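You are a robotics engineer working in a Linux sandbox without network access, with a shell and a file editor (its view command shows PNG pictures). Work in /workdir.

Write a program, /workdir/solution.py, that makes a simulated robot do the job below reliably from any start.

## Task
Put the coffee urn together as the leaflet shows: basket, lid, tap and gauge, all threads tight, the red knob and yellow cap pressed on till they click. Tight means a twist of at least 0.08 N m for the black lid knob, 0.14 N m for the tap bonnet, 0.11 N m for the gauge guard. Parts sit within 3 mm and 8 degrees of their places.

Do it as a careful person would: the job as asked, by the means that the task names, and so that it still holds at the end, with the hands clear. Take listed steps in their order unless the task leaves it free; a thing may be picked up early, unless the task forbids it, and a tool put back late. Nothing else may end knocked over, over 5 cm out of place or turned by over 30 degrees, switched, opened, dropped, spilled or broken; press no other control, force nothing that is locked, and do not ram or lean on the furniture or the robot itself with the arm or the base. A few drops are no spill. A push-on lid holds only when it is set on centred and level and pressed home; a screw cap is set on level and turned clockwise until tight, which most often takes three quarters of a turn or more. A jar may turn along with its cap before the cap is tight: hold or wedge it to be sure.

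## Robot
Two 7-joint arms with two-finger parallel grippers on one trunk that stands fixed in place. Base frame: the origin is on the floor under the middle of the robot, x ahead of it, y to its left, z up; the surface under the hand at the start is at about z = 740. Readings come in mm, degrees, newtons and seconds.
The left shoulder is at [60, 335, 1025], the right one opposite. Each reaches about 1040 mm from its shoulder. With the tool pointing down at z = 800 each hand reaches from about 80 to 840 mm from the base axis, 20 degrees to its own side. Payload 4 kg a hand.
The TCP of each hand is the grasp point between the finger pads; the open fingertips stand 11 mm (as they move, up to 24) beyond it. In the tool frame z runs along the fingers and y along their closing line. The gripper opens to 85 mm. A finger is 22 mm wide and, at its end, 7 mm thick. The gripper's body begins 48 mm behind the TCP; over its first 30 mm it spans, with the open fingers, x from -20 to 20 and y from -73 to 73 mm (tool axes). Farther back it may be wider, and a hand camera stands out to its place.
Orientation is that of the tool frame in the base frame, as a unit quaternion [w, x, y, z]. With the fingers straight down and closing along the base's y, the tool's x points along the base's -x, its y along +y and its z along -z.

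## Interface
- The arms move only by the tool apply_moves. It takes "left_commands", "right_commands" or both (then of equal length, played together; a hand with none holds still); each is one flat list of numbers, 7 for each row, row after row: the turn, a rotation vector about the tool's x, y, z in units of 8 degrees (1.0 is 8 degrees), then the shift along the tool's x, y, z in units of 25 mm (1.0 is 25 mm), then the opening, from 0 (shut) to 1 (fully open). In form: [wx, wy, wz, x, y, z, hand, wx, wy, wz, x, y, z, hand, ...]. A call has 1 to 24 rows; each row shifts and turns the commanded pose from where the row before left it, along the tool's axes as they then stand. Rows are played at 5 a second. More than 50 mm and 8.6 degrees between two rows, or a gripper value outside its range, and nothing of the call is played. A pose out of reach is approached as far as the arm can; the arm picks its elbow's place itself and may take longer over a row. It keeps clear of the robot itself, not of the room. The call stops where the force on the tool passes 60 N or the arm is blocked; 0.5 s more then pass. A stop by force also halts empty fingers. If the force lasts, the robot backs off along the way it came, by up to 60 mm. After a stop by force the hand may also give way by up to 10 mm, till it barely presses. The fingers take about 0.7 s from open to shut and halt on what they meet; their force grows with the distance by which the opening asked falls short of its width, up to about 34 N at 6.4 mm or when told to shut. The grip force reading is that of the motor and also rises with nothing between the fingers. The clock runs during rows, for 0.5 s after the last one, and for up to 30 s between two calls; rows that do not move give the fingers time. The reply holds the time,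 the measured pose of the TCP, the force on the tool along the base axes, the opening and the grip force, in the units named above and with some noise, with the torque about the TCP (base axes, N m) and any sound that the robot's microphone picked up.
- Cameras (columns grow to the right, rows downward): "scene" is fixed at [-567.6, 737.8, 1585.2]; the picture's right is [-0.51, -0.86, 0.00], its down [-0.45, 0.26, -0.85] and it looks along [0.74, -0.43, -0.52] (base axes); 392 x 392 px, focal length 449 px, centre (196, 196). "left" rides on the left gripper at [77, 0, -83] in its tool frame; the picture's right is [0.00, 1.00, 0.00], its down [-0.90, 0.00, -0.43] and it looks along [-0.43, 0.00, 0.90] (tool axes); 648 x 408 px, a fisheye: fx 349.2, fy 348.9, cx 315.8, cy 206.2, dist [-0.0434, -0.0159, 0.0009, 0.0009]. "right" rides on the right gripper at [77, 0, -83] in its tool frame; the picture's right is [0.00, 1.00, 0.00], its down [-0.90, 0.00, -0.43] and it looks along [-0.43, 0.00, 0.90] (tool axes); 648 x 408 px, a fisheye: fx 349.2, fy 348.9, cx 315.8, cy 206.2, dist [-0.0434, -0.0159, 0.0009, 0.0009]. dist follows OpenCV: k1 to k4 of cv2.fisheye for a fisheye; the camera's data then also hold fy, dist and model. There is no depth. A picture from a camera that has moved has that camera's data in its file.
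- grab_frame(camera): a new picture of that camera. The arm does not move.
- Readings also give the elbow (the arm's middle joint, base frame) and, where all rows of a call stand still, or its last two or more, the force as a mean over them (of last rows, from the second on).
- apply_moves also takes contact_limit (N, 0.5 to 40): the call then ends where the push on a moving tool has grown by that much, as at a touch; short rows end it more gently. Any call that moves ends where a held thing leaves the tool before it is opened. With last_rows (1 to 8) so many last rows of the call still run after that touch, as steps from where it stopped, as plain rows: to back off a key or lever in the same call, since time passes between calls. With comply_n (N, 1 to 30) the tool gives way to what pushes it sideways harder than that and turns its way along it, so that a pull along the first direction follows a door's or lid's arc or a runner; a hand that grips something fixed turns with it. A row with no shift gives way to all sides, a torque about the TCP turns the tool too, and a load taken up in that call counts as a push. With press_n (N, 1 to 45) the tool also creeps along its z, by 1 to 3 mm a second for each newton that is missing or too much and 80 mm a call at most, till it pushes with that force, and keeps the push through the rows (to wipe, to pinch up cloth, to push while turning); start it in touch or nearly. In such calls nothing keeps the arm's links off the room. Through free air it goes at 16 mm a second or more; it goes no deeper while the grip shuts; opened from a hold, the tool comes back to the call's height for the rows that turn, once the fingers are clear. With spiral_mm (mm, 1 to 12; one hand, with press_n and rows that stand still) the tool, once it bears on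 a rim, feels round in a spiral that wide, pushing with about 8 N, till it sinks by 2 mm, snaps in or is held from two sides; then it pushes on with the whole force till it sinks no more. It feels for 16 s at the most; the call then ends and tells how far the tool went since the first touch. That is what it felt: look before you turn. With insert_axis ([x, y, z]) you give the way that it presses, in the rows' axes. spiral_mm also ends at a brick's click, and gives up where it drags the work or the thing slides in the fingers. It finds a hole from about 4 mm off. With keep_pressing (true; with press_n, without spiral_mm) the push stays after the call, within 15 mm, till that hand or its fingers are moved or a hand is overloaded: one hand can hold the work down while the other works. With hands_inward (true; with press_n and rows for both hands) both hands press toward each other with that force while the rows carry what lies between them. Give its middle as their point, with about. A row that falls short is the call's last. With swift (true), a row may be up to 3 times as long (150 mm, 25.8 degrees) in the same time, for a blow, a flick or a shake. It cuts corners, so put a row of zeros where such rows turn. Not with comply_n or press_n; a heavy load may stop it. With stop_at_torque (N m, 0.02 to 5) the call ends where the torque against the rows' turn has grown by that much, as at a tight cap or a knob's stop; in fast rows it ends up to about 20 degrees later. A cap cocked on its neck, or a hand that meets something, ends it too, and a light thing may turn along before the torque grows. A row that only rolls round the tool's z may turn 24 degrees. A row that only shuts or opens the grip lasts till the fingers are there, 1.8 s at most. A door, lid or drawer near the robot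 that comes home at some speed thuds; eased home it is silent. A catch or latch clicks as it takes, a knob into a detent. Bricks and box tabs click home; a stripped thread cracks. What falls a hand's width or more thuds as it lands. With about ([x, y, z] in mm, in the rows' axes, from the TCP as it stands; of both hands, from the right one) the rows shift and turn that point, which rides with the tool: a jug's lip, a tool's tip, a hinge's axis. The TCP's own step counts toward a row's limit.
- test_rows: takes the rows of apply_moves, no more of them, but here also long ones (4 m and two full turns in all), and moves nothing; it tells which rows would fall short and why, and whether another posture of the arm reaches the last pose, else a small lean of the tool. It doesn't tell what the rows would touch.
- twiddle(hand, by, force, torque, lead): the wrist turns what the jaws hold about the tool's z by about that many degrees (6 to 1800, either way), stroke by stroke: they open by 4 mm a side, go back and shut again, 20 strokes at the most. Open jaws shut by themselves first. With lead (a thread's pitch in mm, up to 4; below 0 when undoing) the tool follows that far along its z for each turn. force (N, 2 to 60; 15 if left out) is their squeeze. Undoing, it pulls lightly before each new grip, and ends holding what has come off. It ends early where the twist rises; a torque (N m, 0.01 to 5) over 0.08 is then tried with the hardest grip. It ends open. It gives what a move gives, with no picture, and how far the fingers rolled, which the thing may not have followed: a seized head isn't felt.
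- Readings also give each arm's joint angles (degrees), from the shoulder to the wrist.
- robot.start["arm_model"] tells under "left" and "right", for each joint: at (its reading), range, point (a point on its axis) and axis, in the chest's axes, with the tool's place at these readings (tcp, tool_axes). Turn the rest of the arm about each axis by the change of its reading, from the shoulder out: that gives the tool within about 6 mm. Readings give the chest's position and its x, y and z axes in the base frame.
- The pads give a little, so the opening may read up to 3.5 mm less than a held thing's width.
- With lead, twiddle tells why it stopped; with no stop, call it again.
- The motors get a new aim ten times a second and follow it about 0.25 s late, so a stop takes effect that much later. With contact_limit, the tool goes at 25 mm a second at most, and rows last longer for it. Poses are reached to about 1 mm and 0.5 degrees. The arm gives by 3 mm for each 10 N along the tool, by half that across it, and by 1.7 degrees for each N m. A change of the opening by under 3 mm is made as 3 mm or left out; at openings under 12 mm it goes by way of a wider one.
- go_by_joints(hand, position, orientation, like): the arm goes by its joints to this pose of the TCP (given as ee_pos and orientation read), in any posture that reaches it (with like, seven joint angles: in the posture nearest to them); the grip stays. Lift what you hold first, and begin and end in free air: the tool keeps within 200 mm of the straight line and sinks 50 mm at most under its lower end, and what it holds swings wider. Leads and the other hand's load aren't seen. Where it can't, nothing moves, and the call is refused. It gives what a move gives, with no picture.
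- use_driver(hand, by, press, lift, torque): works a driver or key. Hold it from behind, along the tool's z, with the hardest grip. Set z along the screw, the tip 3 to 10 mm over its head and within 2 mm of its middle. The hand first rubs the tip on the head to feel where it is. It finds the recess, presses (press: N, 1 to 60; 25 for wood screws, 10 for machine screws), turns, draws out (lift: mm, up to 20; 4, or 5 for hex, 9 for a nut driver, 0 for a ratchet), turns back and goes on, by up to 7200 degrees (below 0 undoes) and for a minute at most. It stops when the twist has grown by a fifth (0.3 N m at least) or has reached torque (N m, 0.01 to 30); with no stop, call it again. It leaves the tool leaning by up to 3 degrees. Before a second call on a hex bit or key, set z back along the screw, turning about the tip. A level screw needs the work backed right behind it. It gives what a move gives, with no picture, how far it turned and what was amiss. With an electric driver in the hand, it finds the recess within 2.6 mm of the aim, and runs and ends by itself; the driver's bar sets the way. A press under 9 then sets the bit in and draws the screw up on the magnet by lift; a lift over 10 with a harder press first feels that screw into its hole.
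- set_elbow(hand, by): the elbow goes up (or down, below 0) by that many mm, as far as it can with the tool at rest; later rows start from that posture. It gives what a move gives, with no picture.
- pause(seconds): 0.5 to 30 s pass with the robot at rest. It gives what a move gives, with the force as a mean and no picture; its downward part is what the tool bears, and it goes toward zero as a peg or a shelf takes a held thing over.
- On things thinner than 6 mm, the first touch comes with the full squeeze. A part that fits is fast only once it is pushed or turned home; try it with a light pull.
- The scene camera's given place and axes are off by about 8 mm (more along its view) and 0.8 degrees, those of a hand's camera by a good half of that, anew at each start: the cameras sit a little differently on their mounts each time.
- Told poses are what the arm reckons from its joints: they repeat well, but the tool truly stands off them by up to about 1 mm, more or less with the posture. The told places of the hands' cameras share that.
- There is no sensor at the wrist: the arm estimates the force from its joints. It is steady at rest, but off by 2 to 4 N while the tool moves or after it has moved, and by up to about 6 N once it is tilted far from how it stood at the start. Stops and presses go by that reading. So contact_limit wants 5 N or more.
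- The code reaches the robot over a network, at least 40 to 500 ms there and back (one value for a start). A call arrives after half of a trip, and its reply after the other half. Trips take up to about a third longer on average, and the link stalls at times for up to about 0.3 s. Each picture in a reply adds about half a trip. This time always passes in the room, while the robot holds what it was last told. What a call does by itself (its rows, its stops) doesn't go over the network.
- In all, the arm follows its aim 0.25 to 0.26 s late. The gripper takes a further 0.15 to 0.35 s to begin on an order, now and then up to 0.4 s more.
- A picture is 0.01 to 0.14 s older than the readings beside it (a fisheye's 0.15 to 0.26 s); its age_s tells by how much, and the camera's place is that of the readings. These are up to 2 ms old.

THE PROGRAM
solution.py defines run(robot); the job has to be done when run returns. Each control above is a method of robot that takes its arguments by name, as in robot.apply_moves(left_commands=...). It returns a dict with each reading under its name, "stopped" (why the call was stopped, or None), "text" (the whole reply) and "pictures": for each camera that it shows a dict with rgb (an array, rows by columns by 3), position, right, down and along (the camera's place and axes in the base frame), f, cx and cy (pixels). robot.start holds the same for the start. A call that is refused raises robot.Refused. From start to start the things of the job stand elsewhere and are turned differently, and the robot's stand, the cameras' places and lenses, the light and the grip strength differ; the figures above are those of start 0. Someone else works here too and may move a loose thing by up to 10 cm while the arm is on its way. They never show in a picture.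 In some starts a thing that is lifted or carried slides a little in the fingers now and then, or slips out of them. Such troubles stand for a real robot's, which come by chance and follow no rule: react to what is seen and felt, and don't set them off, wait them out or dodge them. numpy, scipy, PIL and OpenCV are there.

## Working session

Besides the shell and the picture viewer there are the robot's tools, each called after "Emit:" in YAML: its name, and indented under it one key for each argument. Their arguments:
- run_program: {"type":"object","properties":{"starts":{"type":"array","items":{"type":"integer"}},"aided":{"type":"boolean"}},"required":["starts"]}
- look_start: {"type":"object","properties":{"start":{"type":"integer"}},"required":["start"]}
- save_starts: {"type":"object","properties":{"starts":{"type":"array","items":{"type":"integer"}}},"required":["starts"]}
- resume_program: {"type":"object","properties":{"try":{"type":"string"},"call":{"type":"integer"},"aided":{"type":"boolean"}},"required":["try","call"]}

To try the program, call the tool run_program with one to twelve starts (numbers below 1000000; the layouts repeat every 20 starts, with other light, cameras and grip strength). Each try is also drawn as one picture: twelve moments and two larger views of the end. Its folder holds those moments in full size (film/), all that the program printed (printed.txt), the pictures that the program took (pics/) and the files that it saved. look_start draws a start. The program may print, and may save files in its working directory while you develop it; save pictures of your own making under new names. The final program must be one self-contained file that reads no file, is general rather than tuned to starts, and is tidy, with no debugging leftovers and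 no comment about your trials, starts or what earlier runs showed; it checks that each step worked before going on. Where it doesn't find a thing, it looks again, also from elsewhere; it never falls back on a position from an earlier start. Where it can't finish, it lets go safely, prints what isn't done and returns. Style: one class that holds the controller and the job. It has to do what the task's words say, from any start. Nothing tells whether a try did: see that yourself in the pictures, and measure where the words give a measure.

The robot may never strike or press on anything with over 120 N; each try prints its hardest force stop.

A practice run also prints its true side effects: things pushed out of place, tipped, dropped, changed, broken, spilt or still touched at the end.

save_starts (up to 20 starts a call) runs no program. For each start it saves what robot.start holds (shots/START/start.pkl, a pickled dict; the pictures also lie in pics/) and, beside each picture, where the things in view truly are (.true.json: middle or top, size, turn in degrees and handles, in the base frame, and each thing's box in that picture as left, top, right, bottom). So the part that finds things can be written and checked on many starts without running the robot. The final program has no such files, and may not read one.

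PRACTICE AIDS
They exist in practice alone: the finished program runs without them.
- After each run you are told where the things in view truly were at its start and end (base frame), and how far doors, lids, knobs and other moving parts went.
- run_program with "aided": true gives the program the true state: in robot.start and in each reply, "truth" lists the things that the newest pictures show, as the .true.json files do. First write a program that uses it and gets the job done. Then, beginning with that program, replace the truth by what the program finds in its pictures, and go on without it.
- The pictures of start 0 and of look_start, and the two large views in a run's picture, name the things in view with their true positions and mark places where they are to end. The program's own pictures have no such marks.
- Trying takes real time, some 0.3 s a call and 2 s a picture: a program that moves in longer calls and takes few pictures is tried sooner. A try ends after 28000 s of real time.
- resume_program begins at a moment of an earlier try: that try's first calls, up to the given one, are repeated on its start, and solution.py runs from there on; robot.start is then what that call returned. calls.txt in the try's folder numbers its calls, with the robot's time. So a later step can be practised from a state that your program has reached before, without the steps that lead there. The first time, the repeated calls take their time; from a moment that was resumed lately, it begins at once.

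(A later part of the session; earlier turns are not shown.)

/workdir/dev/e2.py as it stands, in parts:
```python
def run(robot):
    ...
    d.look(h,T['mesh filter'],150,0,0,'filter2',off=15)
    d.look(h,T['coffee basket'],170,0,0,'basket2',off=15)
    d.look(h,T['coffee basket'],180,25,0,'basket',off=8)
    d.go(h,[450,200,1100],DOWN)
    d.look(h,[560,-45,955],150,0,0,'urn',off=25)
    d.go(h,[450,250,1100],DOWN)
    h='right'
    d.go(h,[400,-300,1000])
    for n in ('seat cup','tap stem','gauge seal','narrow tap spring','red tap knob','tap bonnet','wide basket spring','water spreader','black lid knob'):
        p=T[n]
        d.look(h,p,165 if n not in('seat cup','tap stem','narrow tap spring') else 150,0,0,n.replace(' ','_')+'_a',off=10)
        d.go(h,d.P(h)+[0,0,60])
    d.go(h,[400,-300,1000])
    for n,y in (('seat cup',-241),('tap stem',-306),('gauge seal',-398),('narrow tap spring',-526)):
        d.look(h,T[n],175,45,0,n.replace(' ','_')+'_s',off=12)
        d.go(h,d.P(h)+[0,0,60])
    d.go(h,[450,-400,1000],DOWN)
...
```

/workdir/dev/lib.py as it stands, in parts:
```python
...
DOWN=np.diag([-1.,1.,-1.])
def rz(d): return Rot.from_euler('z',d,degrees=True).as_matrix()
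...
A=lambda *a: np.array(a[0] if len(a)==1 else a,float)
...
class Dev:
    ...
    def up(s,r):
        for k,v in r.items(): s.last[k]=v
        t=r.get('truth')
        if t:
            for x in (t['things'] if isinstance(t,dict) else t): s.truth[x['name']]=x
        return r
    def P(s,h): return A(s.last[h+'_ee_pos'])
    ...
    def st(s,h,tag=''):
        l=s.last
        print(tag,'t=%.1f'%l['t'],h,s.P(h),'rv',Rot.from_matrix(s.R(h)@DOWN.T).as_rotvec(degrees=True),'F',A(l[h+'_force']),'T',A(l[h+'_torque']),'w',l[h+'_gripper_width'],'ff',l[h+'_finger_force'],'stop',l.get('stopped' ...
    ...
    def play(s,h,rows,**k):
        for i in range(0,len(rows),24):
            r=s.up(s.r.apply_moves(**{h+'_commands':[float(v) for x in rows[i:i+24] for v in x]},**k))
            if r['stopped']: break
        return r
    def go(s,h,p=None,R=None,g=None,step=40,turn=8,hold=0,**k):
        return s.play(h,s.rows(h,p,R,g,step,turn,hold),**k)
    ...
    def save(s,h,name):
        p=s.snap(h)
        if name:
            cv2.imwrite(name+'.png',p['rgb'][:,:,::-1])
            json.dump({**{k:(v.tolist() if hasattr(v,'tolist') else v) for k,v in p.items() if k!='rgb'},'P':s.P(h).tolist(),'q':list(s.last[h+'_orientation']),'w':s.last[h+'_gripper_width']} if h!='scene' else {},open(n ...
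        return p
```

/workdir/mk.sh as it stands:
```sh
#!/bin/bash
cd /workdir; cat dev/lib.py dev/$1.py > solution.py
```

View /workdir/tmp/a.png

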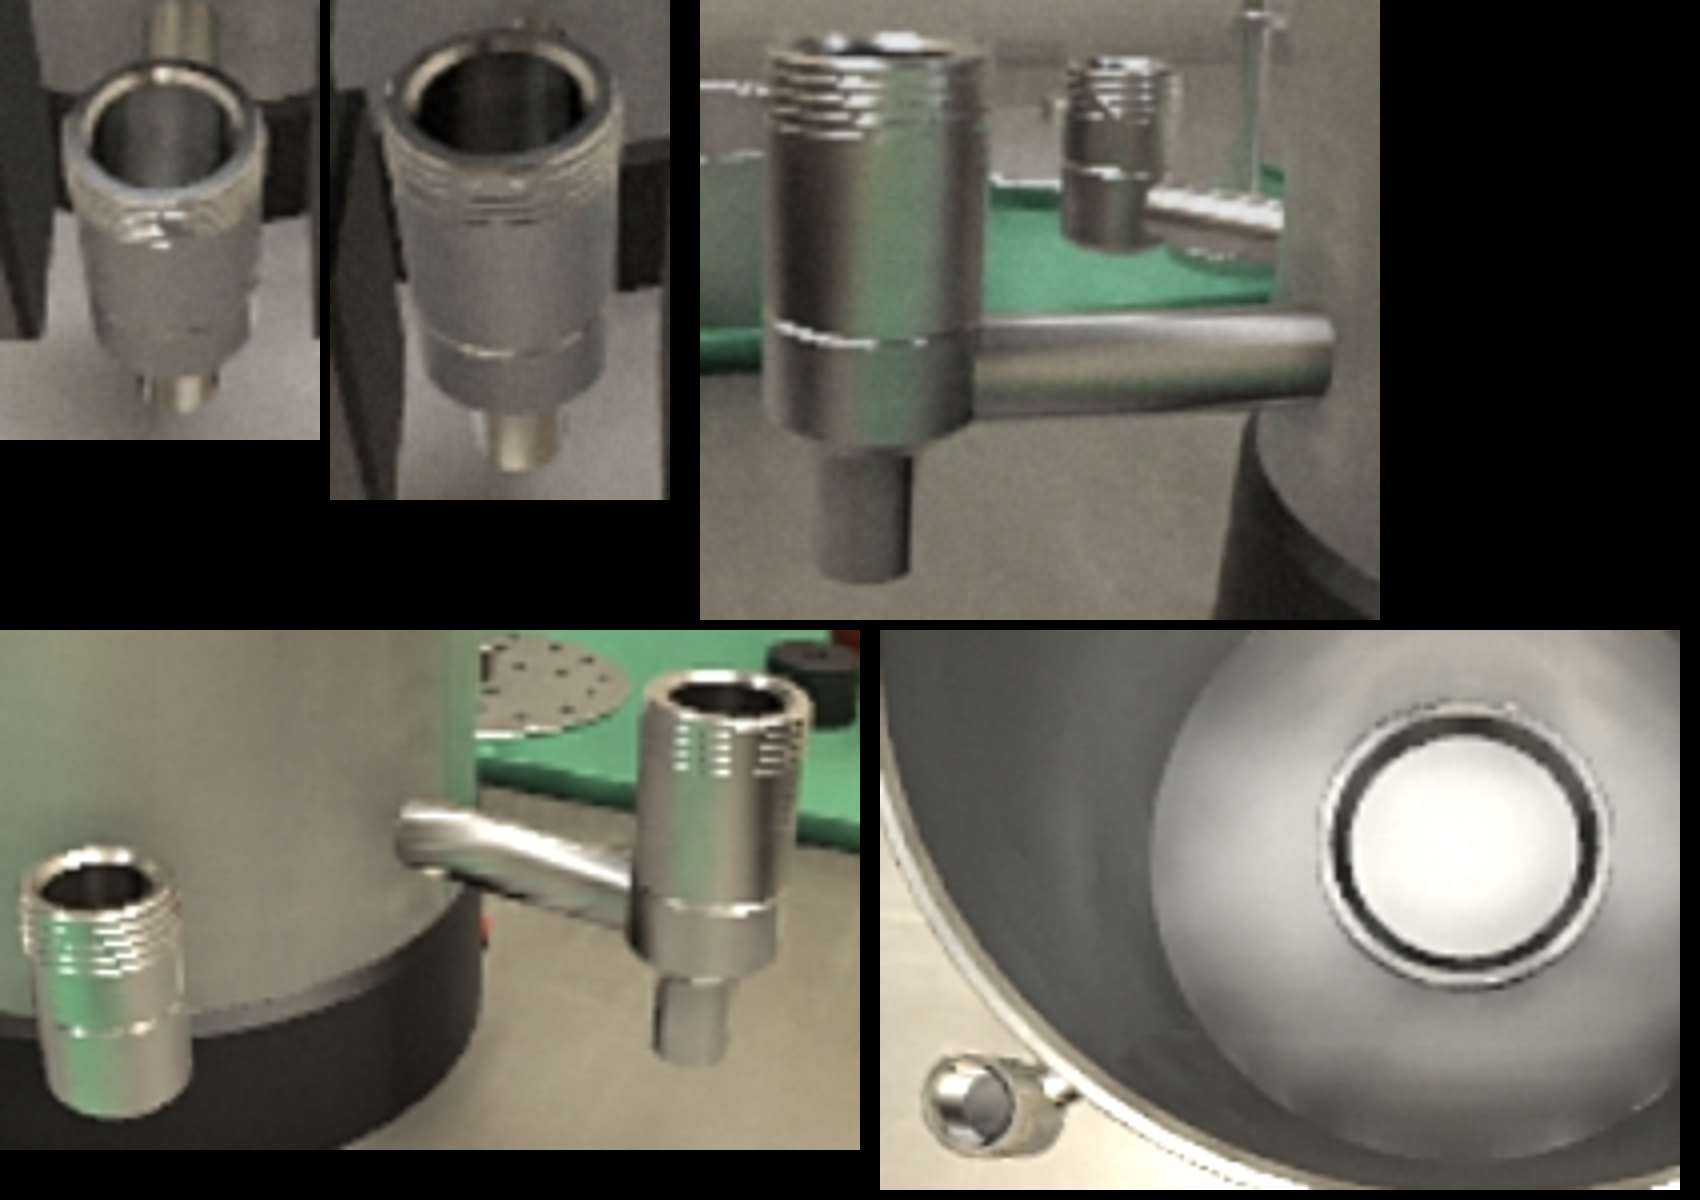

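```bash
cd /workdir; cat > dev/vis.py <<'E'
import numpy as np, cv2, json, sys
from types import SimpleNamespace as NS
from scipy.optimize import least_squares
from scipy.ndimage import map_coordinates
from lib import *
TILT=np.radians(25.5)
MOUNT_R=A([[0,-np.cos(TILT),-np.sin(TILT)],[1,0,0],[0,-np.sin(TILT),np.cos(TILT)]]); MOUNT_P=A(76.8,0,-82.5)
def mkview(p,rgb,w=85,P=None):
    C=np.c_[p['right'],p['down'],p['along']]; u,_,vt=np.linalg.svd(C); C=u@vt
    R=C@MOUNT_R.T; Pc=A(p['position'])-R@MOUNT_P
    v=NS(rgb=rgb,R=R,P=Pc if P is None else (Pc+A(P))/2,f=A(p['f'],p['fy']),c=A(p['cx'],p['cy'])-.5,k=A(p['dist']),w=w,fix=np.zeros(6))
    v.img=cv2.GaussianBlur(rgb.astype(np.float32),(0,0),.7)
    return v
def load(path):
    p=json.load(open(path+'.json')); return mkview(p,cv2.imread(path+'.png')[:,:,::-1].copy(),p.get('w',85),p.get('P'))
def campose(v,fix=None):
    fix=v.fix if fix is None else fix
    return v.P+v.R@(MOUNT_P+fix[:3]), v.R@Rot.from_rotvec(fix[3:],degrees=True).as_matrix()@MOUNT_R
def proj(v,X,fix=None):
    o,C=campose(v,fix); q=(X-o)@C
    r=np.hypot(q[...,0],q[...,1])+1e-9; t=np.arctan2(r,q[...,2]); t2=t*t
    d=t*(1+t2*(v.k[0]+t2*(v.k[1]+t2*(v.k[2]+t2*v.k[3]))))
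    return q[...,:2]*(d/r)[...,None]*v.f+v.c
def ray(v,uv):
    m=(A(uv)-v.c)/v.f; d=np.linalg.norm(m,axis=-1)+1e-9; t=d.copy()
    for _ in range(8):
        t2=t*t; t=d/(1+t2*(v.k[0]+t2*(v.k[1]+t2*(v.k[2]+t2*v.k[3]))))
    q=np.concatenate([m*(np.sin(t)/d)[...,None],np.cos(t)[...,None]],-1)
    return q@campose(v)[1].T
def onz(v,uv,z):
    o=campose(v)[0]; d=ray(v,uv); return o+d*((z-o[2])/d[...,2])[...,None]
def tip(w): return np.sqrt(57.5**2-(w/2-5.7)**2)-33.
def handmask(v,grow=3):
    m=np.zeros(v.rgb.shape[:2],np.uint8); t=tip(v.w); a=v.w/2
    for s in(-1,1):
        for pts in ([(x,a+y,t+z) for x in(-11,11) for y,z in((0,0),(8,0),(15,-10),(0,-38),(17,-38))],
                    [(x,a+y,t+z) for x in(-14,14) for y,z in((2,-36),(17,-33),(2,-55),(32,-44),(34,-58))],
                    [(x,y,z) for x in(-20,20) for y,z in((a+2,t-46),(a+15,t-44),(6,-70),(20,-80))],
                    [(x,y,z) for x in(-14,14) for y,z in((a+22,t-47),(a+33,t-47),(72,-75),(30,-80))]):
            pts=A(pts)*[1,s,1]; pts=np.concatenate([pts,(pts[:,None]+pts[None]).reshape(-1,3)/2])
            cv2.fillConvexPoly(m,cv2.convexHull(proj(v,v.P+pts@v.R.T).round().astype(np.int32)),1)
    return cv2.dilate(m,np.ones((2*grow+1,)*2,np.uint8))>0
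def ring(c,r,n=60):
    a=np.arange(n)*2*np.pi/n; d=np.c_[np.cos(a),np.sin(a),0*a]
    return A(c)+r*d, np.c_[-d[:,1],d[:,0],0*a], d
def edges(v,X,T,D,reach,pol=0):
    """edge points near the model points X (tangent T, outward D)"""
    uv=proj(v,X); t=proj(v,X+.3*T)-uv; n=np.c_[t[:,1],-t[:,0]]; n/=np.linalg.norm(n,axis=1)[:,None]+1e-9
    n*=np.sign(((proj(v,X+.3*D)-uv)*n).sum(1))[:,None]
    s=np.arange(-reach-1,reach+1.01,.5); q=(uv[:,None]+s[None,:,None]*n[:,None]).astype(np.float32)
    pr=cv2.remap(v.img,q[...,0],q[...,1],cv2.INTER_LINEAR)
    g=pr[:,2:]-pr[:,:-2]; G=np.linalg.norm(g,axis=2)
    if pol: G=G*(g.sum(2)*pol>0)
    W=G*np.exp(-.5*(s[1:-1]/(reach*.9))**2)
    i=W[:,1:-1].argmax(1)+1; k=np.arange(len(X)); a,b,c=G[k,i-1],G[k,i],G[k,i+1]
    off=s[1:-1][i]+.5*np.clip((a-c)/(2*(a-2*b+c)-1e-6),-1,1)
    if not hasattr(v,'hand'): v.hand=handmask(v)
    e=uv+off[:,None]*n; H,Wd=v.hand.shape
    ok=(e[:,0]>3)&(e[:,0]<Wd-4)&(e[:,1]>3)&(e[:,1]<H-4)&(b>=a)&(b>=c)&(b>6)
    ok&=~v.hand[np.clip(e[:,1],0,H-1).astype(int),np.clip(e[:,0],0,Wd-1).astype(int)]
    return e,n,ok,b
def draw(v,pts,sc=1,box=None,col=(255,0,255),im=None):
    x0,y0,x1,y1=box or (0,0,648,408)
    if im is None: im=cv2.resize(np.pad(v.rgb,((200,200),(200,200),(0,0)))[y0+200:y1+200,x0+200:x1+200],None,fx=sc,fy=sc,interpolation=cv2.INTER_CUBIC)
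    for p in pts: cv2.circle(im,(int((p[0]-x0+.5)*sc*16-8),int((p[1]-y0+.5)*sc*16-8)),12,col,-1,cv2.LINE_AA,4)
    return im
def sheet(ims,cols,out):
    h=max(i.shape[0] for i in ims);w=max(i.shape[1] for i in ims); W=np.zeros((h*((len(ims)+cols-1)//cols),w*cols,3),np.uint8)
    for k,i in enumerate(ims): W[k//cols*h:k//cols*h+i.shape[0],k%cols*w:k%cols*w+i.shape[1]]=i
    cv2.imwrite(out,W[:,:,::-1])
E
cat > dev/ba.py <<'E'
from vis import *
import pickle
def ba(views,rings,fix0=np.zeros(6),free_fix=True,reaches=(10,6,3,2,2),zfix=None):
    # rings: name,[x,y,z,r],pol
    x=np.r_[fix0,np.concatenate([A(r[1]) for r in rings])]; x0=x.copy()
    for reach in reaches:
        obs=[]
        for vi,v in enumerate(views):
            v.fix=x[:6]; v.hand=handmask(v)
            for j,r in enumerate(rings):
                p=x[6+4*j:10+4*j]; X,T,D=ring(p[:3],p[3]); e,n,ok,b=edges(v,X,T,D,reach,r[2])
                if len(r)>3: ok&=r[3]*((campose(v)[0]-X)*D).sum(1)>0
                if ok.sum()>10: obs.append((vi,j,D[ok],e[ok],n[ok]))
        def res(x,split=False):
            o=[((proj(views[vi],x[6+4*j:9+4*j]+x[9+4*j]*D,x[:6])-e)*n).sum(1) for vi,j,D,e,n in obs]
            if split: return o
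            return np.concatenate(o+[(x[:6]-x0[:6])*(.02 if free_fix else 1e3),(x[6:]-x0[6:])*(.02 if reach<4 else .5),[(x[8]-zfix)*100] if zfix else []])
        x=least_squares(res,x,loss='soft_l1',f_scale=.3 if reach<4 else 1).x
    o=res(x,True)
    print('fix',x[:6])
    for j,r in enumerate(rings): print('%-14s'%r[0],x[6+4*j:10+4*j],' '.join('%.2f'%np.median(abs(e)) for e,ob in zip(o,obs) if ob[1]==j))
    for v in views: v.fix=x[:6]
    return x
if __name__=='__main__':
    VR=[load(f'../runs/005_start1/cal_right{i}') for i in range(9)]
    rr=[('spreader',[615,-276,747,61],-1),('red',[485,-366,773,11],0,-1),('bonnet',[490,-301,768,17.5],1,-1),('knob',[556,-458,771,16],1,-1)]
    x=ba(VR,rr[:1]); x=ba(VR,rr,x[:6],reaches=(5,3,2,2))
    ims=[]
    for v in VR:
        im=draw(v,np.concatenate([proj(v,ring(x[6+4*j:9+4*j],x[9+4*j])[0]) for j in range(len(rr))])); im[cv2.Canny(v.hand.astype(np.uint8)*255,1,1)>0]=(0,255,255); ims.append(im)
    VL=[load(f'../runs/005_start1/cal_left{i}') for i in range(9)]
    rl=[('filter',[467,355,748,51],-1),('basket',[475,211,793,60],0),('lid',[650,322,752,78],0,-1)]
    y=ba(VL,rl[:1]); y=ba(VL,rl,y[:6],reaches=(5,3,2,2))
    for v in VL[4:7]:
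        im=draw(v,np.concatenate([proj(v,ring(y[6+4*j:9+4*j],y[9+4*j])[0]) for j in range(len(rl))])); im[cv2.Canny(v.hand.astype(np.uint8)*255,1,1)>0]=(0,255,255); ims.append(im)
    sheet(ims[3:],3,'../tmp/a.png')
    pickle.dump({'right':x[:6],'left':y[:6]},open('fix1.pkl','wb'))
E
cd dev; python3 ba.py
```

```text
fix [ 1.77 -6.55 -7.85  0.24 -0.09  0.2 ]
spreader       [ 615.91 -276.36  748.32   60.59] 0.16 0.15 0.42 0.15 0.34 0.15 0.16 0.10 0.19
fix [ 1.95 -6.28 -7.91  0.32 -0.12  0.14]
spreader       [ 615.9  -276.35  748.23   60.63] 0.19 0.17 0.36 0.15 0.22 0.16 0.16 0.12 0.16
red            [ 485.68 -366.3   774.68   10.66] 0.45 0.13 0.07
bonnet         [ 490.78 -301.26  767.4    17.89] 0.42 0.20 0.43 0.43 0.27 0.22 0.18
knob           [ 556.76 -458.66  770.71   16.38] 0.61 0.31 0.17 0.36 0.42 0.18 0.33
fix [-4.61  2.48  9.6   0.11  0.19  0.32]
filter         [466.68 355.02 747.78  49.92] 0.11 0.13 0.11 0.09 0.08 0.07 0.09 0.13 0.08
fix [-4.65  2.94  9.46  0.24  0.22  0.34]
filter         [466.67 355.   747.77  49.95] 0.11 0.12 0.12 0.08 0.06 0.06 0.07 0.13 0.11
basket         [475.37 212.72 792.33  58.13] 0.39 0.50 0.32 0.36 0.39 0.37 0.33 0.31 0.38
lid            [650.49 321.58 756.45  77.61] 0.13 0.10 0.13 0.14 0.14
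```

View /workdir/tmp/a.png

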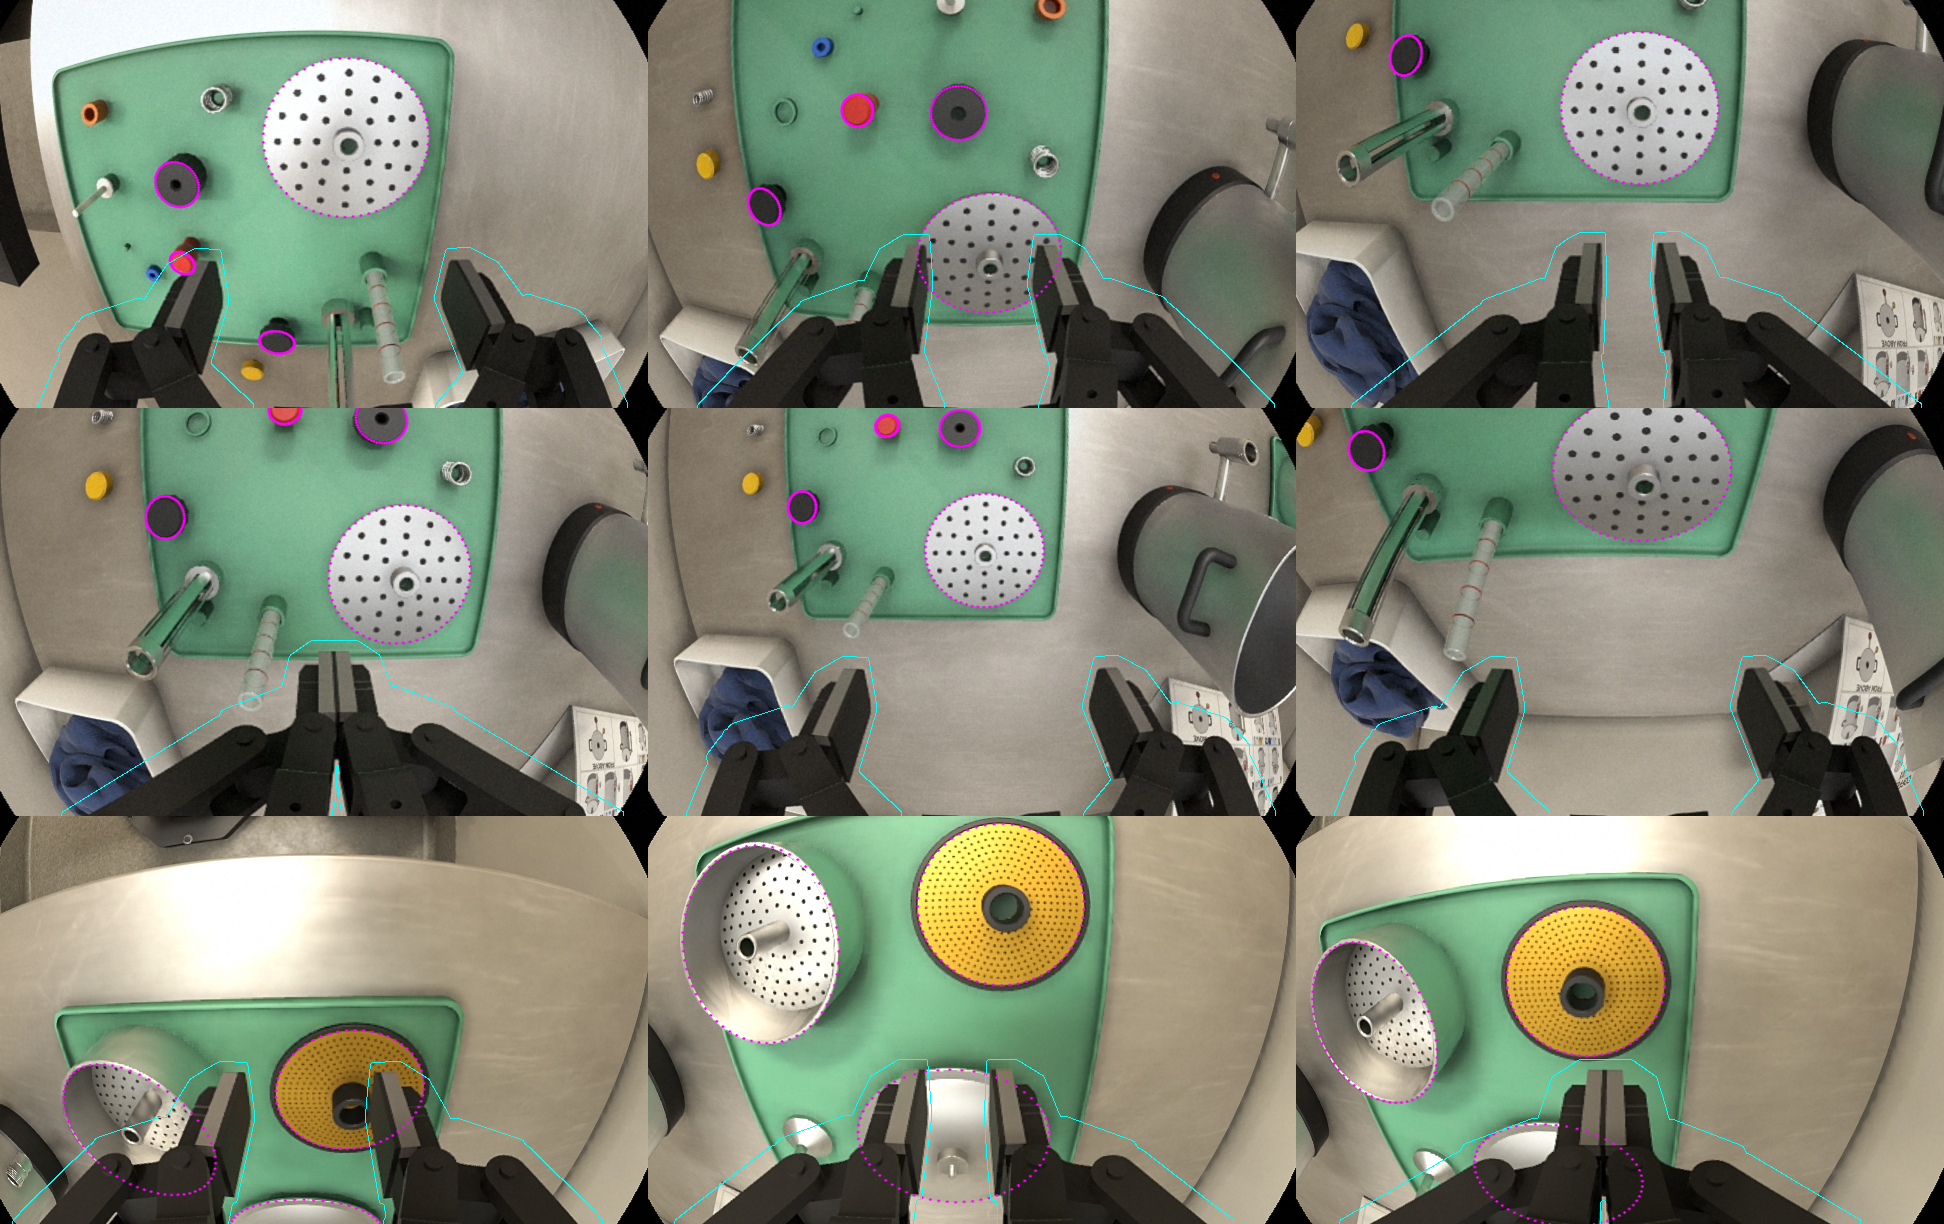

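```bash
cd /workdir/dev; cat > pads.py <<'E'
from vis import *
import pickle
F=pickle.load(open('fix1.pkl','rb'))
ims=[]
for h in('right','left'):
  for i in (0,4,5,6):
    v=load(f'../runs/005_start1/cal_{h}{i}'); v.fix=F[h]; v.hand=np.zeros((408,648),bool)
    def lines(p):
        t,xf,yl,yr=p; L=[]
        for s,a in((-1,yl),(1,yr)):
            u=np.linspace(0,1,8)[:,None]
            L.append((A(xf,s*(a+1.5),t)+u*A(0,s*3.5,0),A(0,1,0),A(0,0,1),1))   # tip front edge
            if v.w>10: L.append((A(xf,s*a,t-2)+u*A(0,0,-28),A(0,0,1),A(0,-s,0),-1)) # front/inner edge
            if v.w>30: L.append((A(xf-2,s*a,t)+u*A(-16,0,0),A(1,0,0),A(0,0,1),1)) # inner tip edge
        return [(v.P+X@v.R.T,np.tile(v.R@T,(8,1)),np.tile(v.R@D,(8,1)),pol) for X,T,D,pol in L]
    p=A(tip(v.w)-3,11,v.w/2,v.w/2); p0=p.copy()
    for reach in(5,3,2):
        ob=[edges(v,X,T,D,reach,pol) for X,T,D,pol in lines(p)]
        p=least_squares(lambda p:np.concatenate([((proj(v,l[0])-e)*n).sum(1)[ok] for l,(e,n,ok,b) in zip(lines(p),ob)]+[(p-p0)*[.01,10,.01,.01]]),p,loss='soft_l1',f_scale=.3).x
    print(h,v.w,p,tip(v.w)-p[0],p[2:]-v.w/2)
    c=proj(v,v.P+v.R@A(0,v.w/2,5)).astype(int)
    ims.append(draw(v,np.concatenate([proj(v,l[0]) for l in lines(p)]),4,(c[0]-50,c[1]-60,c[0]+60,c[1]+70)))
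sheet(ims,4,'../tmp/a.png')
E
python3 pads.py
```

```text
right 85.0 [ 9.56 11.   42.84 43.73] 1.61907143686663 [0.34 1.23]
right 42.3 [17.43 11.   20.96 19.97] 4.95368514866335 [-0.19 -1.18]
right 21.3 [19.4  11.   12.55 11.77] 4.882664477866143 [1.9  1.12]
right 0.0 [19.3  11.    1.42 -2.99] 4.920570439116879 [ 1.42 -2.99]
left 85.0 [10.35 11.   44.01 42.34] 0.8284206397630616 [ 1.51 -0.16]
left 42.7 [19.01 11.   20.44 20.8 ] 3.3235847833381307 [-0.91 -0.55]
left 21.7 [20.86 11.   12.34 12.46] 3.4101428962617995 [1.49 1.61]
left 0.0 [20.71 11.   -2.9  -2.11] 3.506380672557121 [-2.9  -2.11]
```

View /workdir/tmp/a.png

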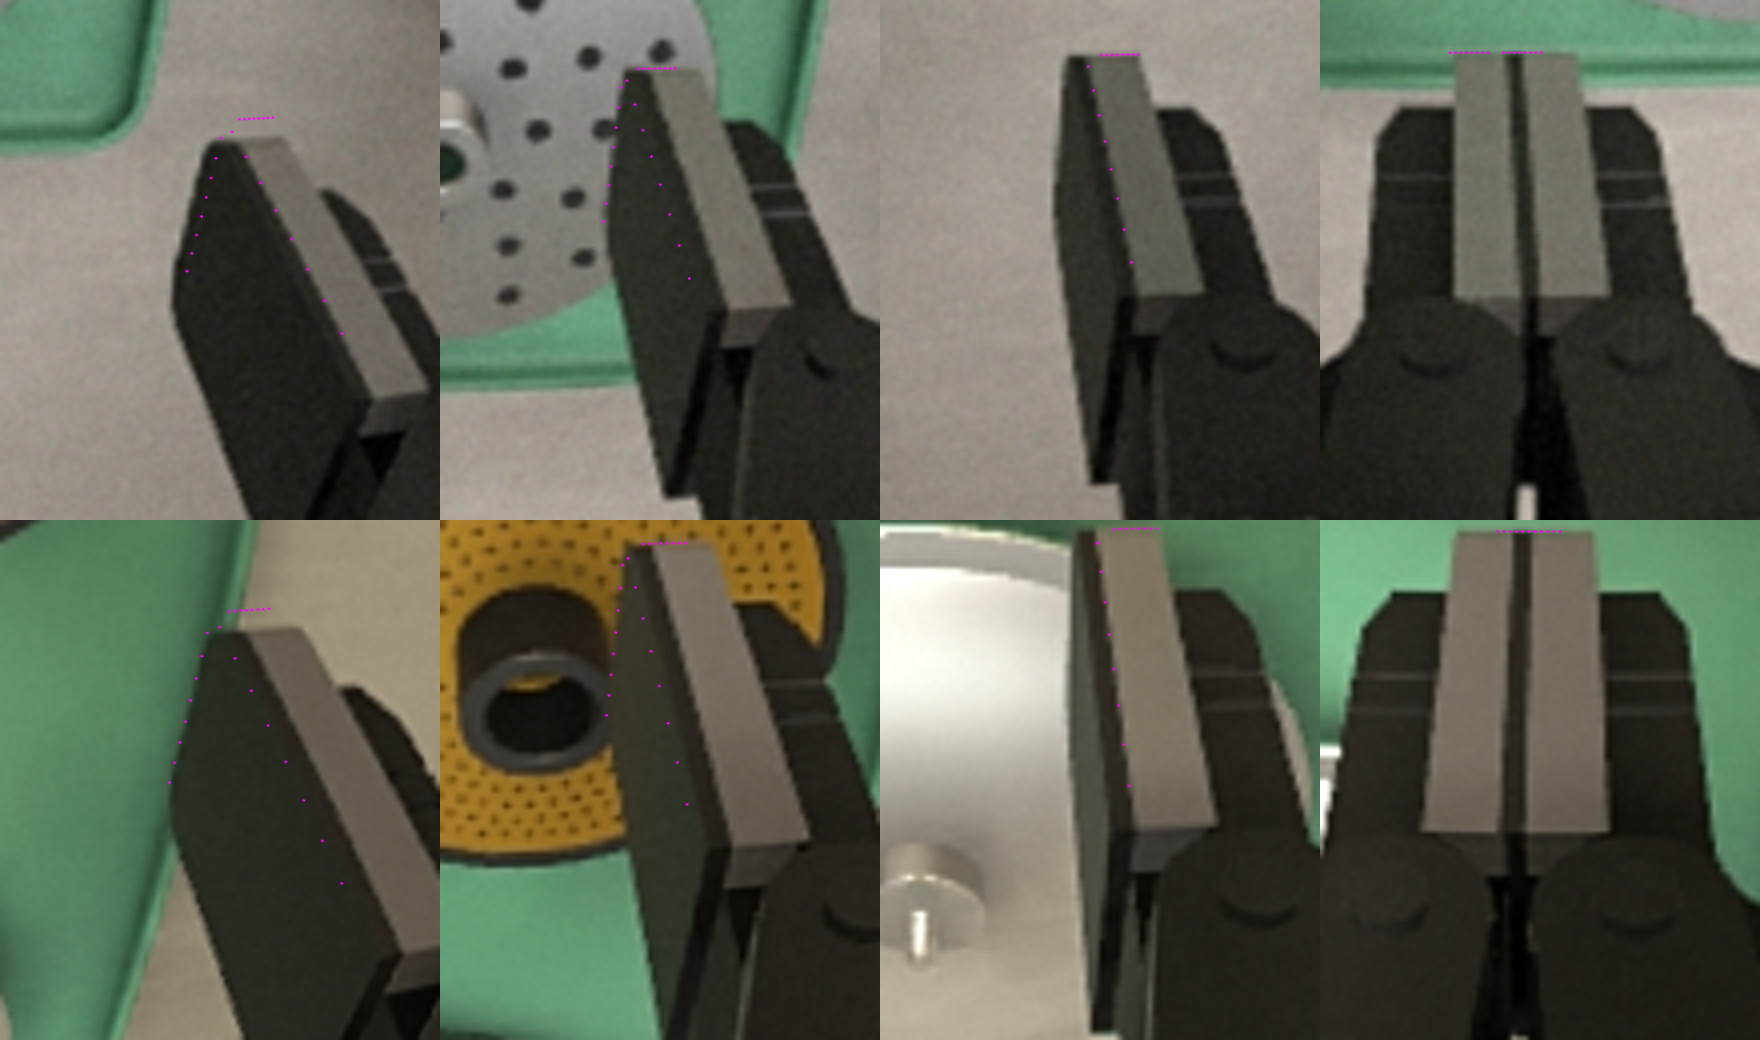

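```bash
cd /workdir/dev; sed -i 's/^def tip(w): return np.sqrt(57.5\*\*2-(w\/2-5.7)\*\*2)-33./def tip(w): return np.sqrt(57.5**2-(w\/2-5.7)**2)-37./' vis.py; cat > geo.py <<'E'
from vis import *
import pickle
F=pickle.load(open('fix1.pkl','rb')); F['right']=F['right']+[0,0,.7,0,0,0]; F['left']=F['left']-[0,0,.4,0,0,0]
def L(run,n,h):
    v=load(f'../runs/{run}_start1/{n}'); v.fix=F[h]; return v
def profile(v,c,prof,sc=4,half=50,axis=None,dots=28):
    pts=np.concatenate([proj(v,ring(A(c)+[0,0,z],r,dots)[0]) for r,z in prof]); m=((pts.max(0)+pts.min(0))/2).astype(int)
    return draw(v,pts,sc,(m[0]-half,m[1]-half,m[0]+half,m[1]+half))[::-1,::-1]
def tri(obs):
    M=np.zeros((3,3));b=np.zeros(3)
    for v,uv in obs:
        o=campose(v)[0];d=ray(v,uv);P=np.eye(3)-np.outer(d,d);M+=P;b+=P@o
    return np.linalg.solve(M,b)
def fitring(vs,p,pol,side=0,reaches=(4,3,2,2),lock=()):
    p=A(p);p0=p.copy();wt=np.array([100 if i in lock else .02 for i in range(4)])
    for reach in reaches:
        ob=[]
        for v in vs:
            X,T,D=ring(p[:3],p[3]); e,n,ok,b=edges(v,X,T,D,reach,pol)
            if side: ok&=side*((campose(v)[0]-X)*D).sum(1)>0
            ob.append((v,D[ok],e[ok],n[ok]))
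        r=least_squares(lambda p:np.concatenate([((proj(v,p[:3]+p[3]*D)-e)*n).sum(1) for v,D,e,n in ob]+[(p-p0)*wt]),p,loss='soft_l1',f_scale=.3);p=r.x
    return np.r_[p,np.median(abs(r.fun))]
if __name__=='__main__':
    f=lambda u,v:(647-u,407-v)
    t0,t1,t3,t4=[L('005','tap%d'%i,'right') for i in(0,1,3,4)]; t5,t6,u1,u2=[L('005',n,'left') for n in('tap5','tap6','urn1','urn2')]
    tap=tri([(t0,f(310.5,111.5)),(t3,f(307,59)),(t4,f(364,191)),(t5,f(377,191))]); print('tap',tap)
    g=tri([(t4,f(424,195)),(t5,f(220,238)),(u2,f(212,349))]); print('gauge',g)
    U=[u1,u2,L('004','urn','left'),L('005','grip0','left')]
    c=tri([(u1,f(335,276)),(u2,f(336,284)),(U[3],f(255,264))]);print(c)
    print('rim in',rim:=fitring(U,[602,-50,955,73],1,reaches=(10,6,3,2)))
    print('rim out',fitring(U,[*rim[:3],76],-1,reaches=(2,2)))
    print('well',fitring(U[:3],[*rim[:2],772,26],-1,reaches=(3,2,2),lock=(0,1)),fitring(U[:3],[*rim[:2],780,29],1,reaches=(3,2,2),lock=(0,1)),fitring(U[:3],[*rim[:2],772,72],-1,reaches=(5,3,2,2),lock=(0,1)))
    print('tap bore',tb:=fitring([t0,t1,t3],[*tap-[0,0,1.5],10],1,-1),fitring([t0,t1,t3],[*tap,11.5],1,1))
    for p in(tap,g): d=p-rim[:3]; print(np.hypot(*d[:2]),np.degrees(np.arctan2(d[1],d[0])))
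    ims=[profile(v,tap,[(11.5,0),(13.5,0),(14.5,-42),(14.5,-55)],4,60) for v in(t0,t3,t4,t5)]+[profile(v,g,[(9,0),(11.5,0),(12.5,-35)],4,60) for v in(t4,t5,u2,t6)]
    sheet(ims,4,'../tmp/a.png')
E
python3 geo.py
```

```text
tap [469.23 -28.53 843.93]
gauge [536.77  46.3  829.61]
[571.97 -44.52 956.67]
rim in [600.77 -50.57 953.76  72.44   0.5 ]
rim out [601.33 -50.92 953.67  75.54   0.44]
well [600.77 -50.57 790.43  25.09   0.31] [600.77 -50.57 799.39  28.95   0.39] [600.77 -50.57 789.73  71.03   0.38]
tap bore [469.23 -28.44 844.05   9.4    0.06] [476.72 -29.05 838.77  13.44   0.17]
133.36656899748385 170.4890075540739
116.09916969864291 123.44906885451628
```

View /workdir/tmp/a.png

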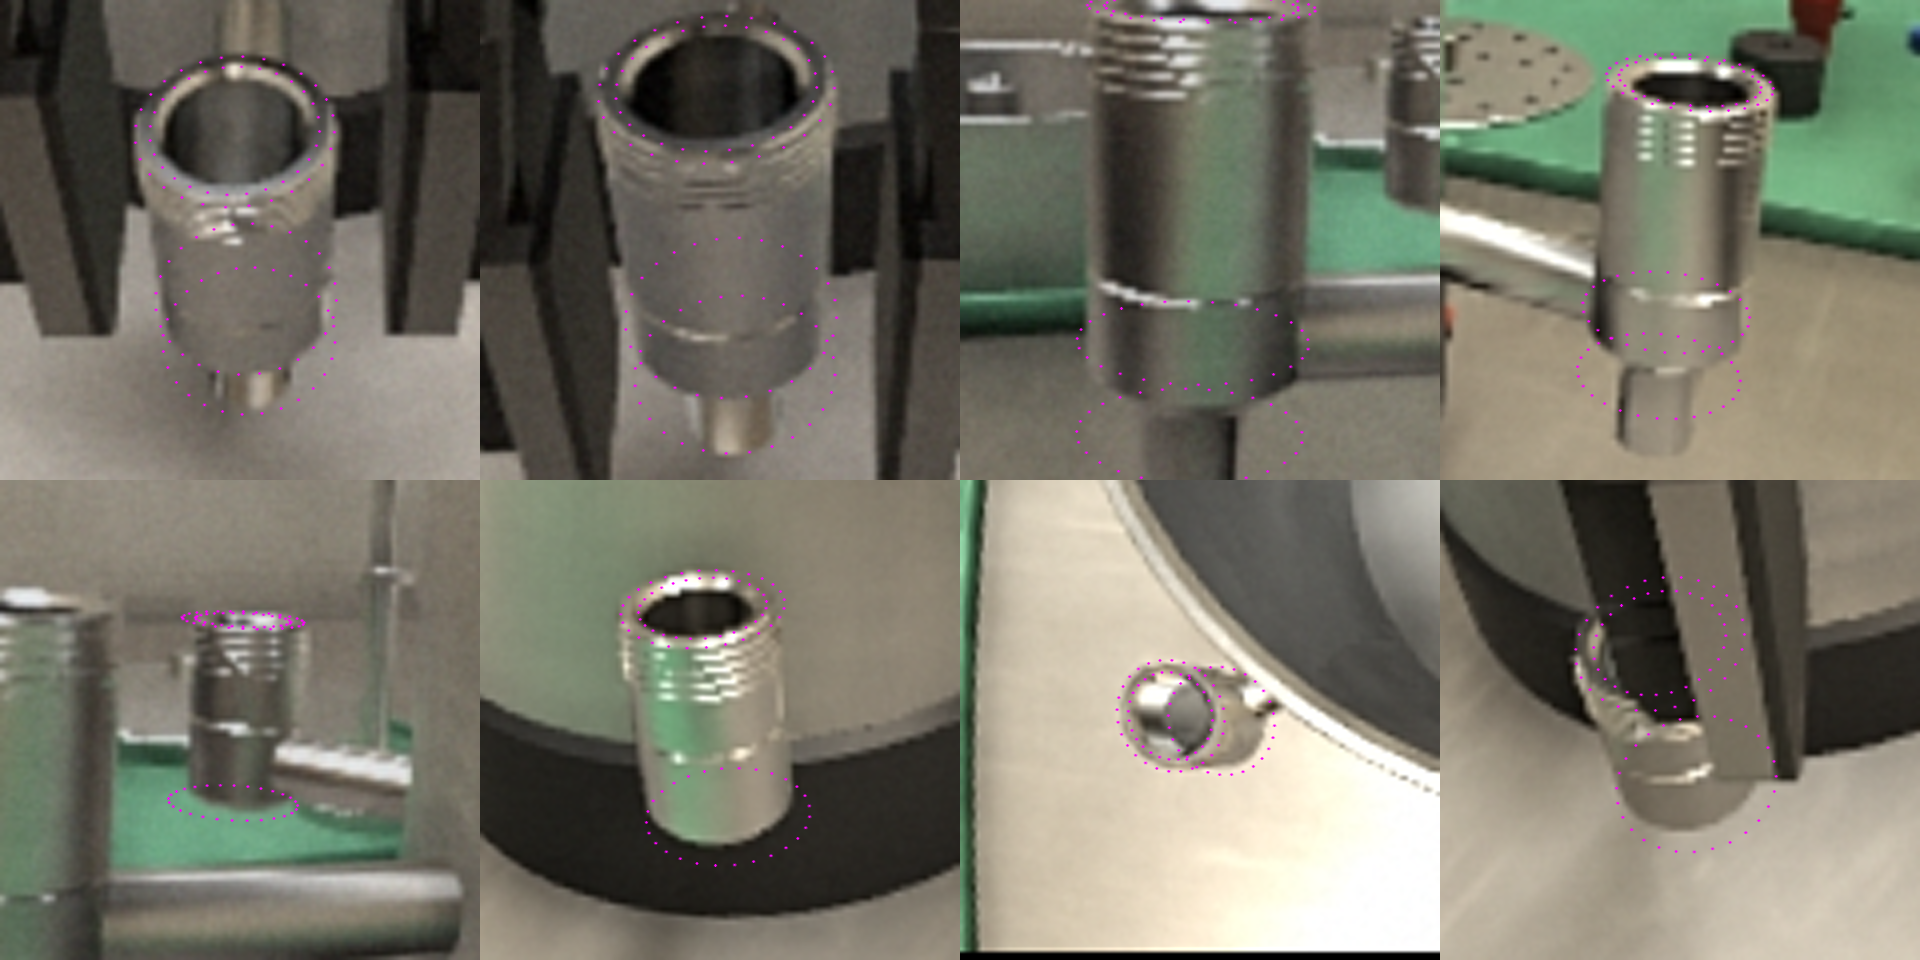

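```bash
cd /workdir
cat > dev/e4.py <<'E'
def run(robot):
    d=Dev(robot); h='right'
    d.go(h,[400,-130,900]); d.st(h,'a')
    for i in range(3): d.play(h,[[0,0,0,0,0,0,1]]*2); d.st(h,'zero')
    for i in range(5): d.play(h,[[0,0,0,.3/25,0,0,1]]); d.st(h,'x-.3')
    for i in range(4): d.play(h,[[0,0,0,-.3/25,0,0,1]]); d.st(h,'x+.3')
    for g,z in((0,772),(1,760)):
        d.go(h,[400,-130,z+10],DOWN,g=g,hold=4); d.go(h,[400,-130,z],DOWN,hold=2); d.st(h,'pre')
        r=d.go(h,[400,-130,z-18],step=1,contact_limit=6); d.st(h,'touch')
        d.up(robot.pause(seconds=.5)); d.st(h)
        for i in range(2): d.play(h,[[0,0,0,0,0,2/25,g]]+[[0,0,0,0,0,0,g]]*2); d.st(h,'+2')
        d.go(h,[400,-130,800]); d.st(h,'up')
    U=A(601,-50.5,0)
    a=215; u=A(np.cos(np.radians(a)),np.sin(np.radians(a)),0)
    d.go(h,[400,-130,1020]); R=rz(a-90-180)@DOWN
    d.go(h,U+74*u+[0,0,1020],R,g=.35); d.go(h,U+74*u+[0,0,950],hold=2); d.st(h,'rim')
    d.go(h,g=0,hold=5); d.st(h,'shut'); d.save(h,'rim0')
    for i in range(4): d.play(h,[[0,0,0,0,0,-3/25,0]]+[[0,0,0,0,0,0,0]]*3); d.st(h,'lift'); 
    d.save(h,'rim1'); print(d.truth['coffee urn body'])
    d.play(h,[[0,0,0,0,0,3/25,0]]*3+[[0,0,0,0,0,0,0]]*3); d.st(h,'down'); 
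    U2=U+[-80,10,0]
    r=d.go(h,U2+74*u+[0,0,951],step=6); d.st(h,'drag'); d.save(h,'rim2'); print(d.truth['coffee urn body'])
    rows=[];p=d.P(h);R=d.R(h)
    for k in range(1,16):
        p1=U2+rz(-4*k)@(74*u)+[0,0,951];R1=rz(-4)@R
        rows+=d.rows(h,p1,R1,p0=p,R0=R);p,R=p1,R1
    r=d.play(h,rows); d.st(h,'turn'); d.save(h,'rim3'); print(d.truth['coffee urn body'])
    d.go(h,g=.35,hold=4); d.go(h,d.P(h)+[0,0,80]); d.save(h,'rim4'); print(d.truth['coffee urn body'])
    print(r['text'])
    print('.'*1500)
E
./mk.sh e4
```

```text
(no output)
```

Emit:
run_program:
  starts: [1]
  aided: true

```text
start 1: the program ran to its end; ended at 63 s after 45 calls; force stops 0; side effects: none; picture: runs/006_start1/film.png
truly, at the start (base frame, mm): coffee urn body middle [567.0, -45.0, 847.0], turned -100.0 degrees; pump tube middle [655.0, 190.0, 827.0], turned -89.0 degrees; wide basket spring middle [525.0, -241.0, 756.0], turned -90.0 degrees; coffee basket middle [475.0, 211.0, 769.0], turned -89.0 degrees; mesh filter middle [467.0, 355.0, 756.0], turned -89.0 degrees; water spreader middle [615.0, -276.0, 753.0], turned -90.0 degrees; urn lid middle [650.0, 322.0, 766.0], turned -13.0 degrees; seat cup middle [415.0, -241.0, 754.0], turned -90.0 degrees; tap stem middle [415.0, -306.0, 776.0], turned -90.0 degrees; narrow tap spring middle [459.0, -526.0, 750.0], turned -123.0 degrees; gauge seal middle [439.0, -398.0, 749.0], turned -156.0 degrees; gauge tube middle [640.0, -381.0, 807.0], turned -90.0 degrees; black lid knob middle [556.0, -458.0, 759.0], turned 20.0 degrees; tap bonnet middle [490.0, -301.0, 756.0], turned -90.0 degrees; red tap knob middle [485.0, -366.0, 760.0], turned -90.0 degrees; gauge guard middle [613.0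, -437.0, 810.0], turned -172.0 degrees
truly, at the end (base frame, mm): coffee urn body middle [472.0, -38.0, 847.0], turned -168.0 degrees; pump tube middle [655.0, 190.0, 827.0], turned -89.0 degrees; wide basket spring middle [525.0, -241.0, 756.0], turned -90.0 degrees; coffee basket middle [475.0, 211.0, 769.0], turned -89.0 degrees; mesh filter middle [467.0, 355.0, 756.0], turned -89.0 degrees; water spreader middle [615.0, -276.0, 753.0], turned -90.0 degrees; urn lid middle [650.0, 322.0, 766.0], turned -13.0 degrees; seat cup middle [415.0, -241.0, 754.0], turned -90.0 degrees; tap stem middle [415.0, -306.0, 776.0], turned -90.0 degrees; narrow tap spring middle [459.0, -526.0, 750.0], turned -123.0 degrees; gauge seal middle [439.0, -398.0, 749.0], turned -156.0 degrees; gauge tube middle [640.0, -381.0, 807.0], turned -90.0 degrees; black lid knob middle [556.0, -458.0, 759.0], turned 20.0 degrees; tap bonnet middle [490.0, -301.0, 756.0], turned -90.0 degrees; red tap knob middle [485.0, -366.0, 760.0], turned -90.0 degrees; gauge guard middle [613.0, -437.0, 810.0], turned -172.0 degrees
[217.0, 227.0, 215.0], 'yaw': -163.0, 'tilt': 11, 'foot_top_z': [720.0, 991.0]}
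{'name': 'coffee urn body', 'centre': [472.0, -38.0, 847.0], 'size': [217.0, 227.0, 215.0], 'yaw': -168.0, 'tilt': 0, 'foot_top_z': [740.0, 955.0]}
t: 58.3
left_ee_pos: [538.1, 71.4, 1073.2]
left_orientation: [0.0, 0.0, 1.0, 0.0]
left_force: [0.0, 1.0, 0.0]
left_torque: [-0.23, -0.15, -0.06]
left_gripper_width: 85.0
left_finger_force: 0.0
left_joint angles: [17.4, 35.1, -23.7, 55.3, 13.3, 91.9, 143.3]
left_elbow: [290.1, 263.9, 1371.0]
right_ee_pos: [441.9, -6.5, 961.8]
right_orientation: [0.01, 0.845, 0.535, -0.014]
right_force: [-10.9, -5.5, 19.2]
right_torque: [-0.18, 0.2, -0.28]
right_gripper_width: 4.9
right_finger_force: 32.8
right_joint angles: [19.9, 36.0, -36.3, 79.2, 21.8, 73.6, 6.9]
right_elbow: [292.0, -253.1, 1366.9]
right joints allow a turn about the tool's z of: [190.0, -200.0]
chest position: [-0.6, 0.0, 1024.7]
chest axes: [[1.0, 0.0, 0.0005], [0.0, 1.0, 0.0001], [-0.0005, -0.0001, 1.0]]
.........................................................................................................................................................................................................................................................................................................................................................................................................................................................................................................................................................................................................................................................................................................................................................................................................................................................................................................................................................................................................................................................................................................................................................................................................................................................................................................................................................................................................................................................................................................................................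...................
```

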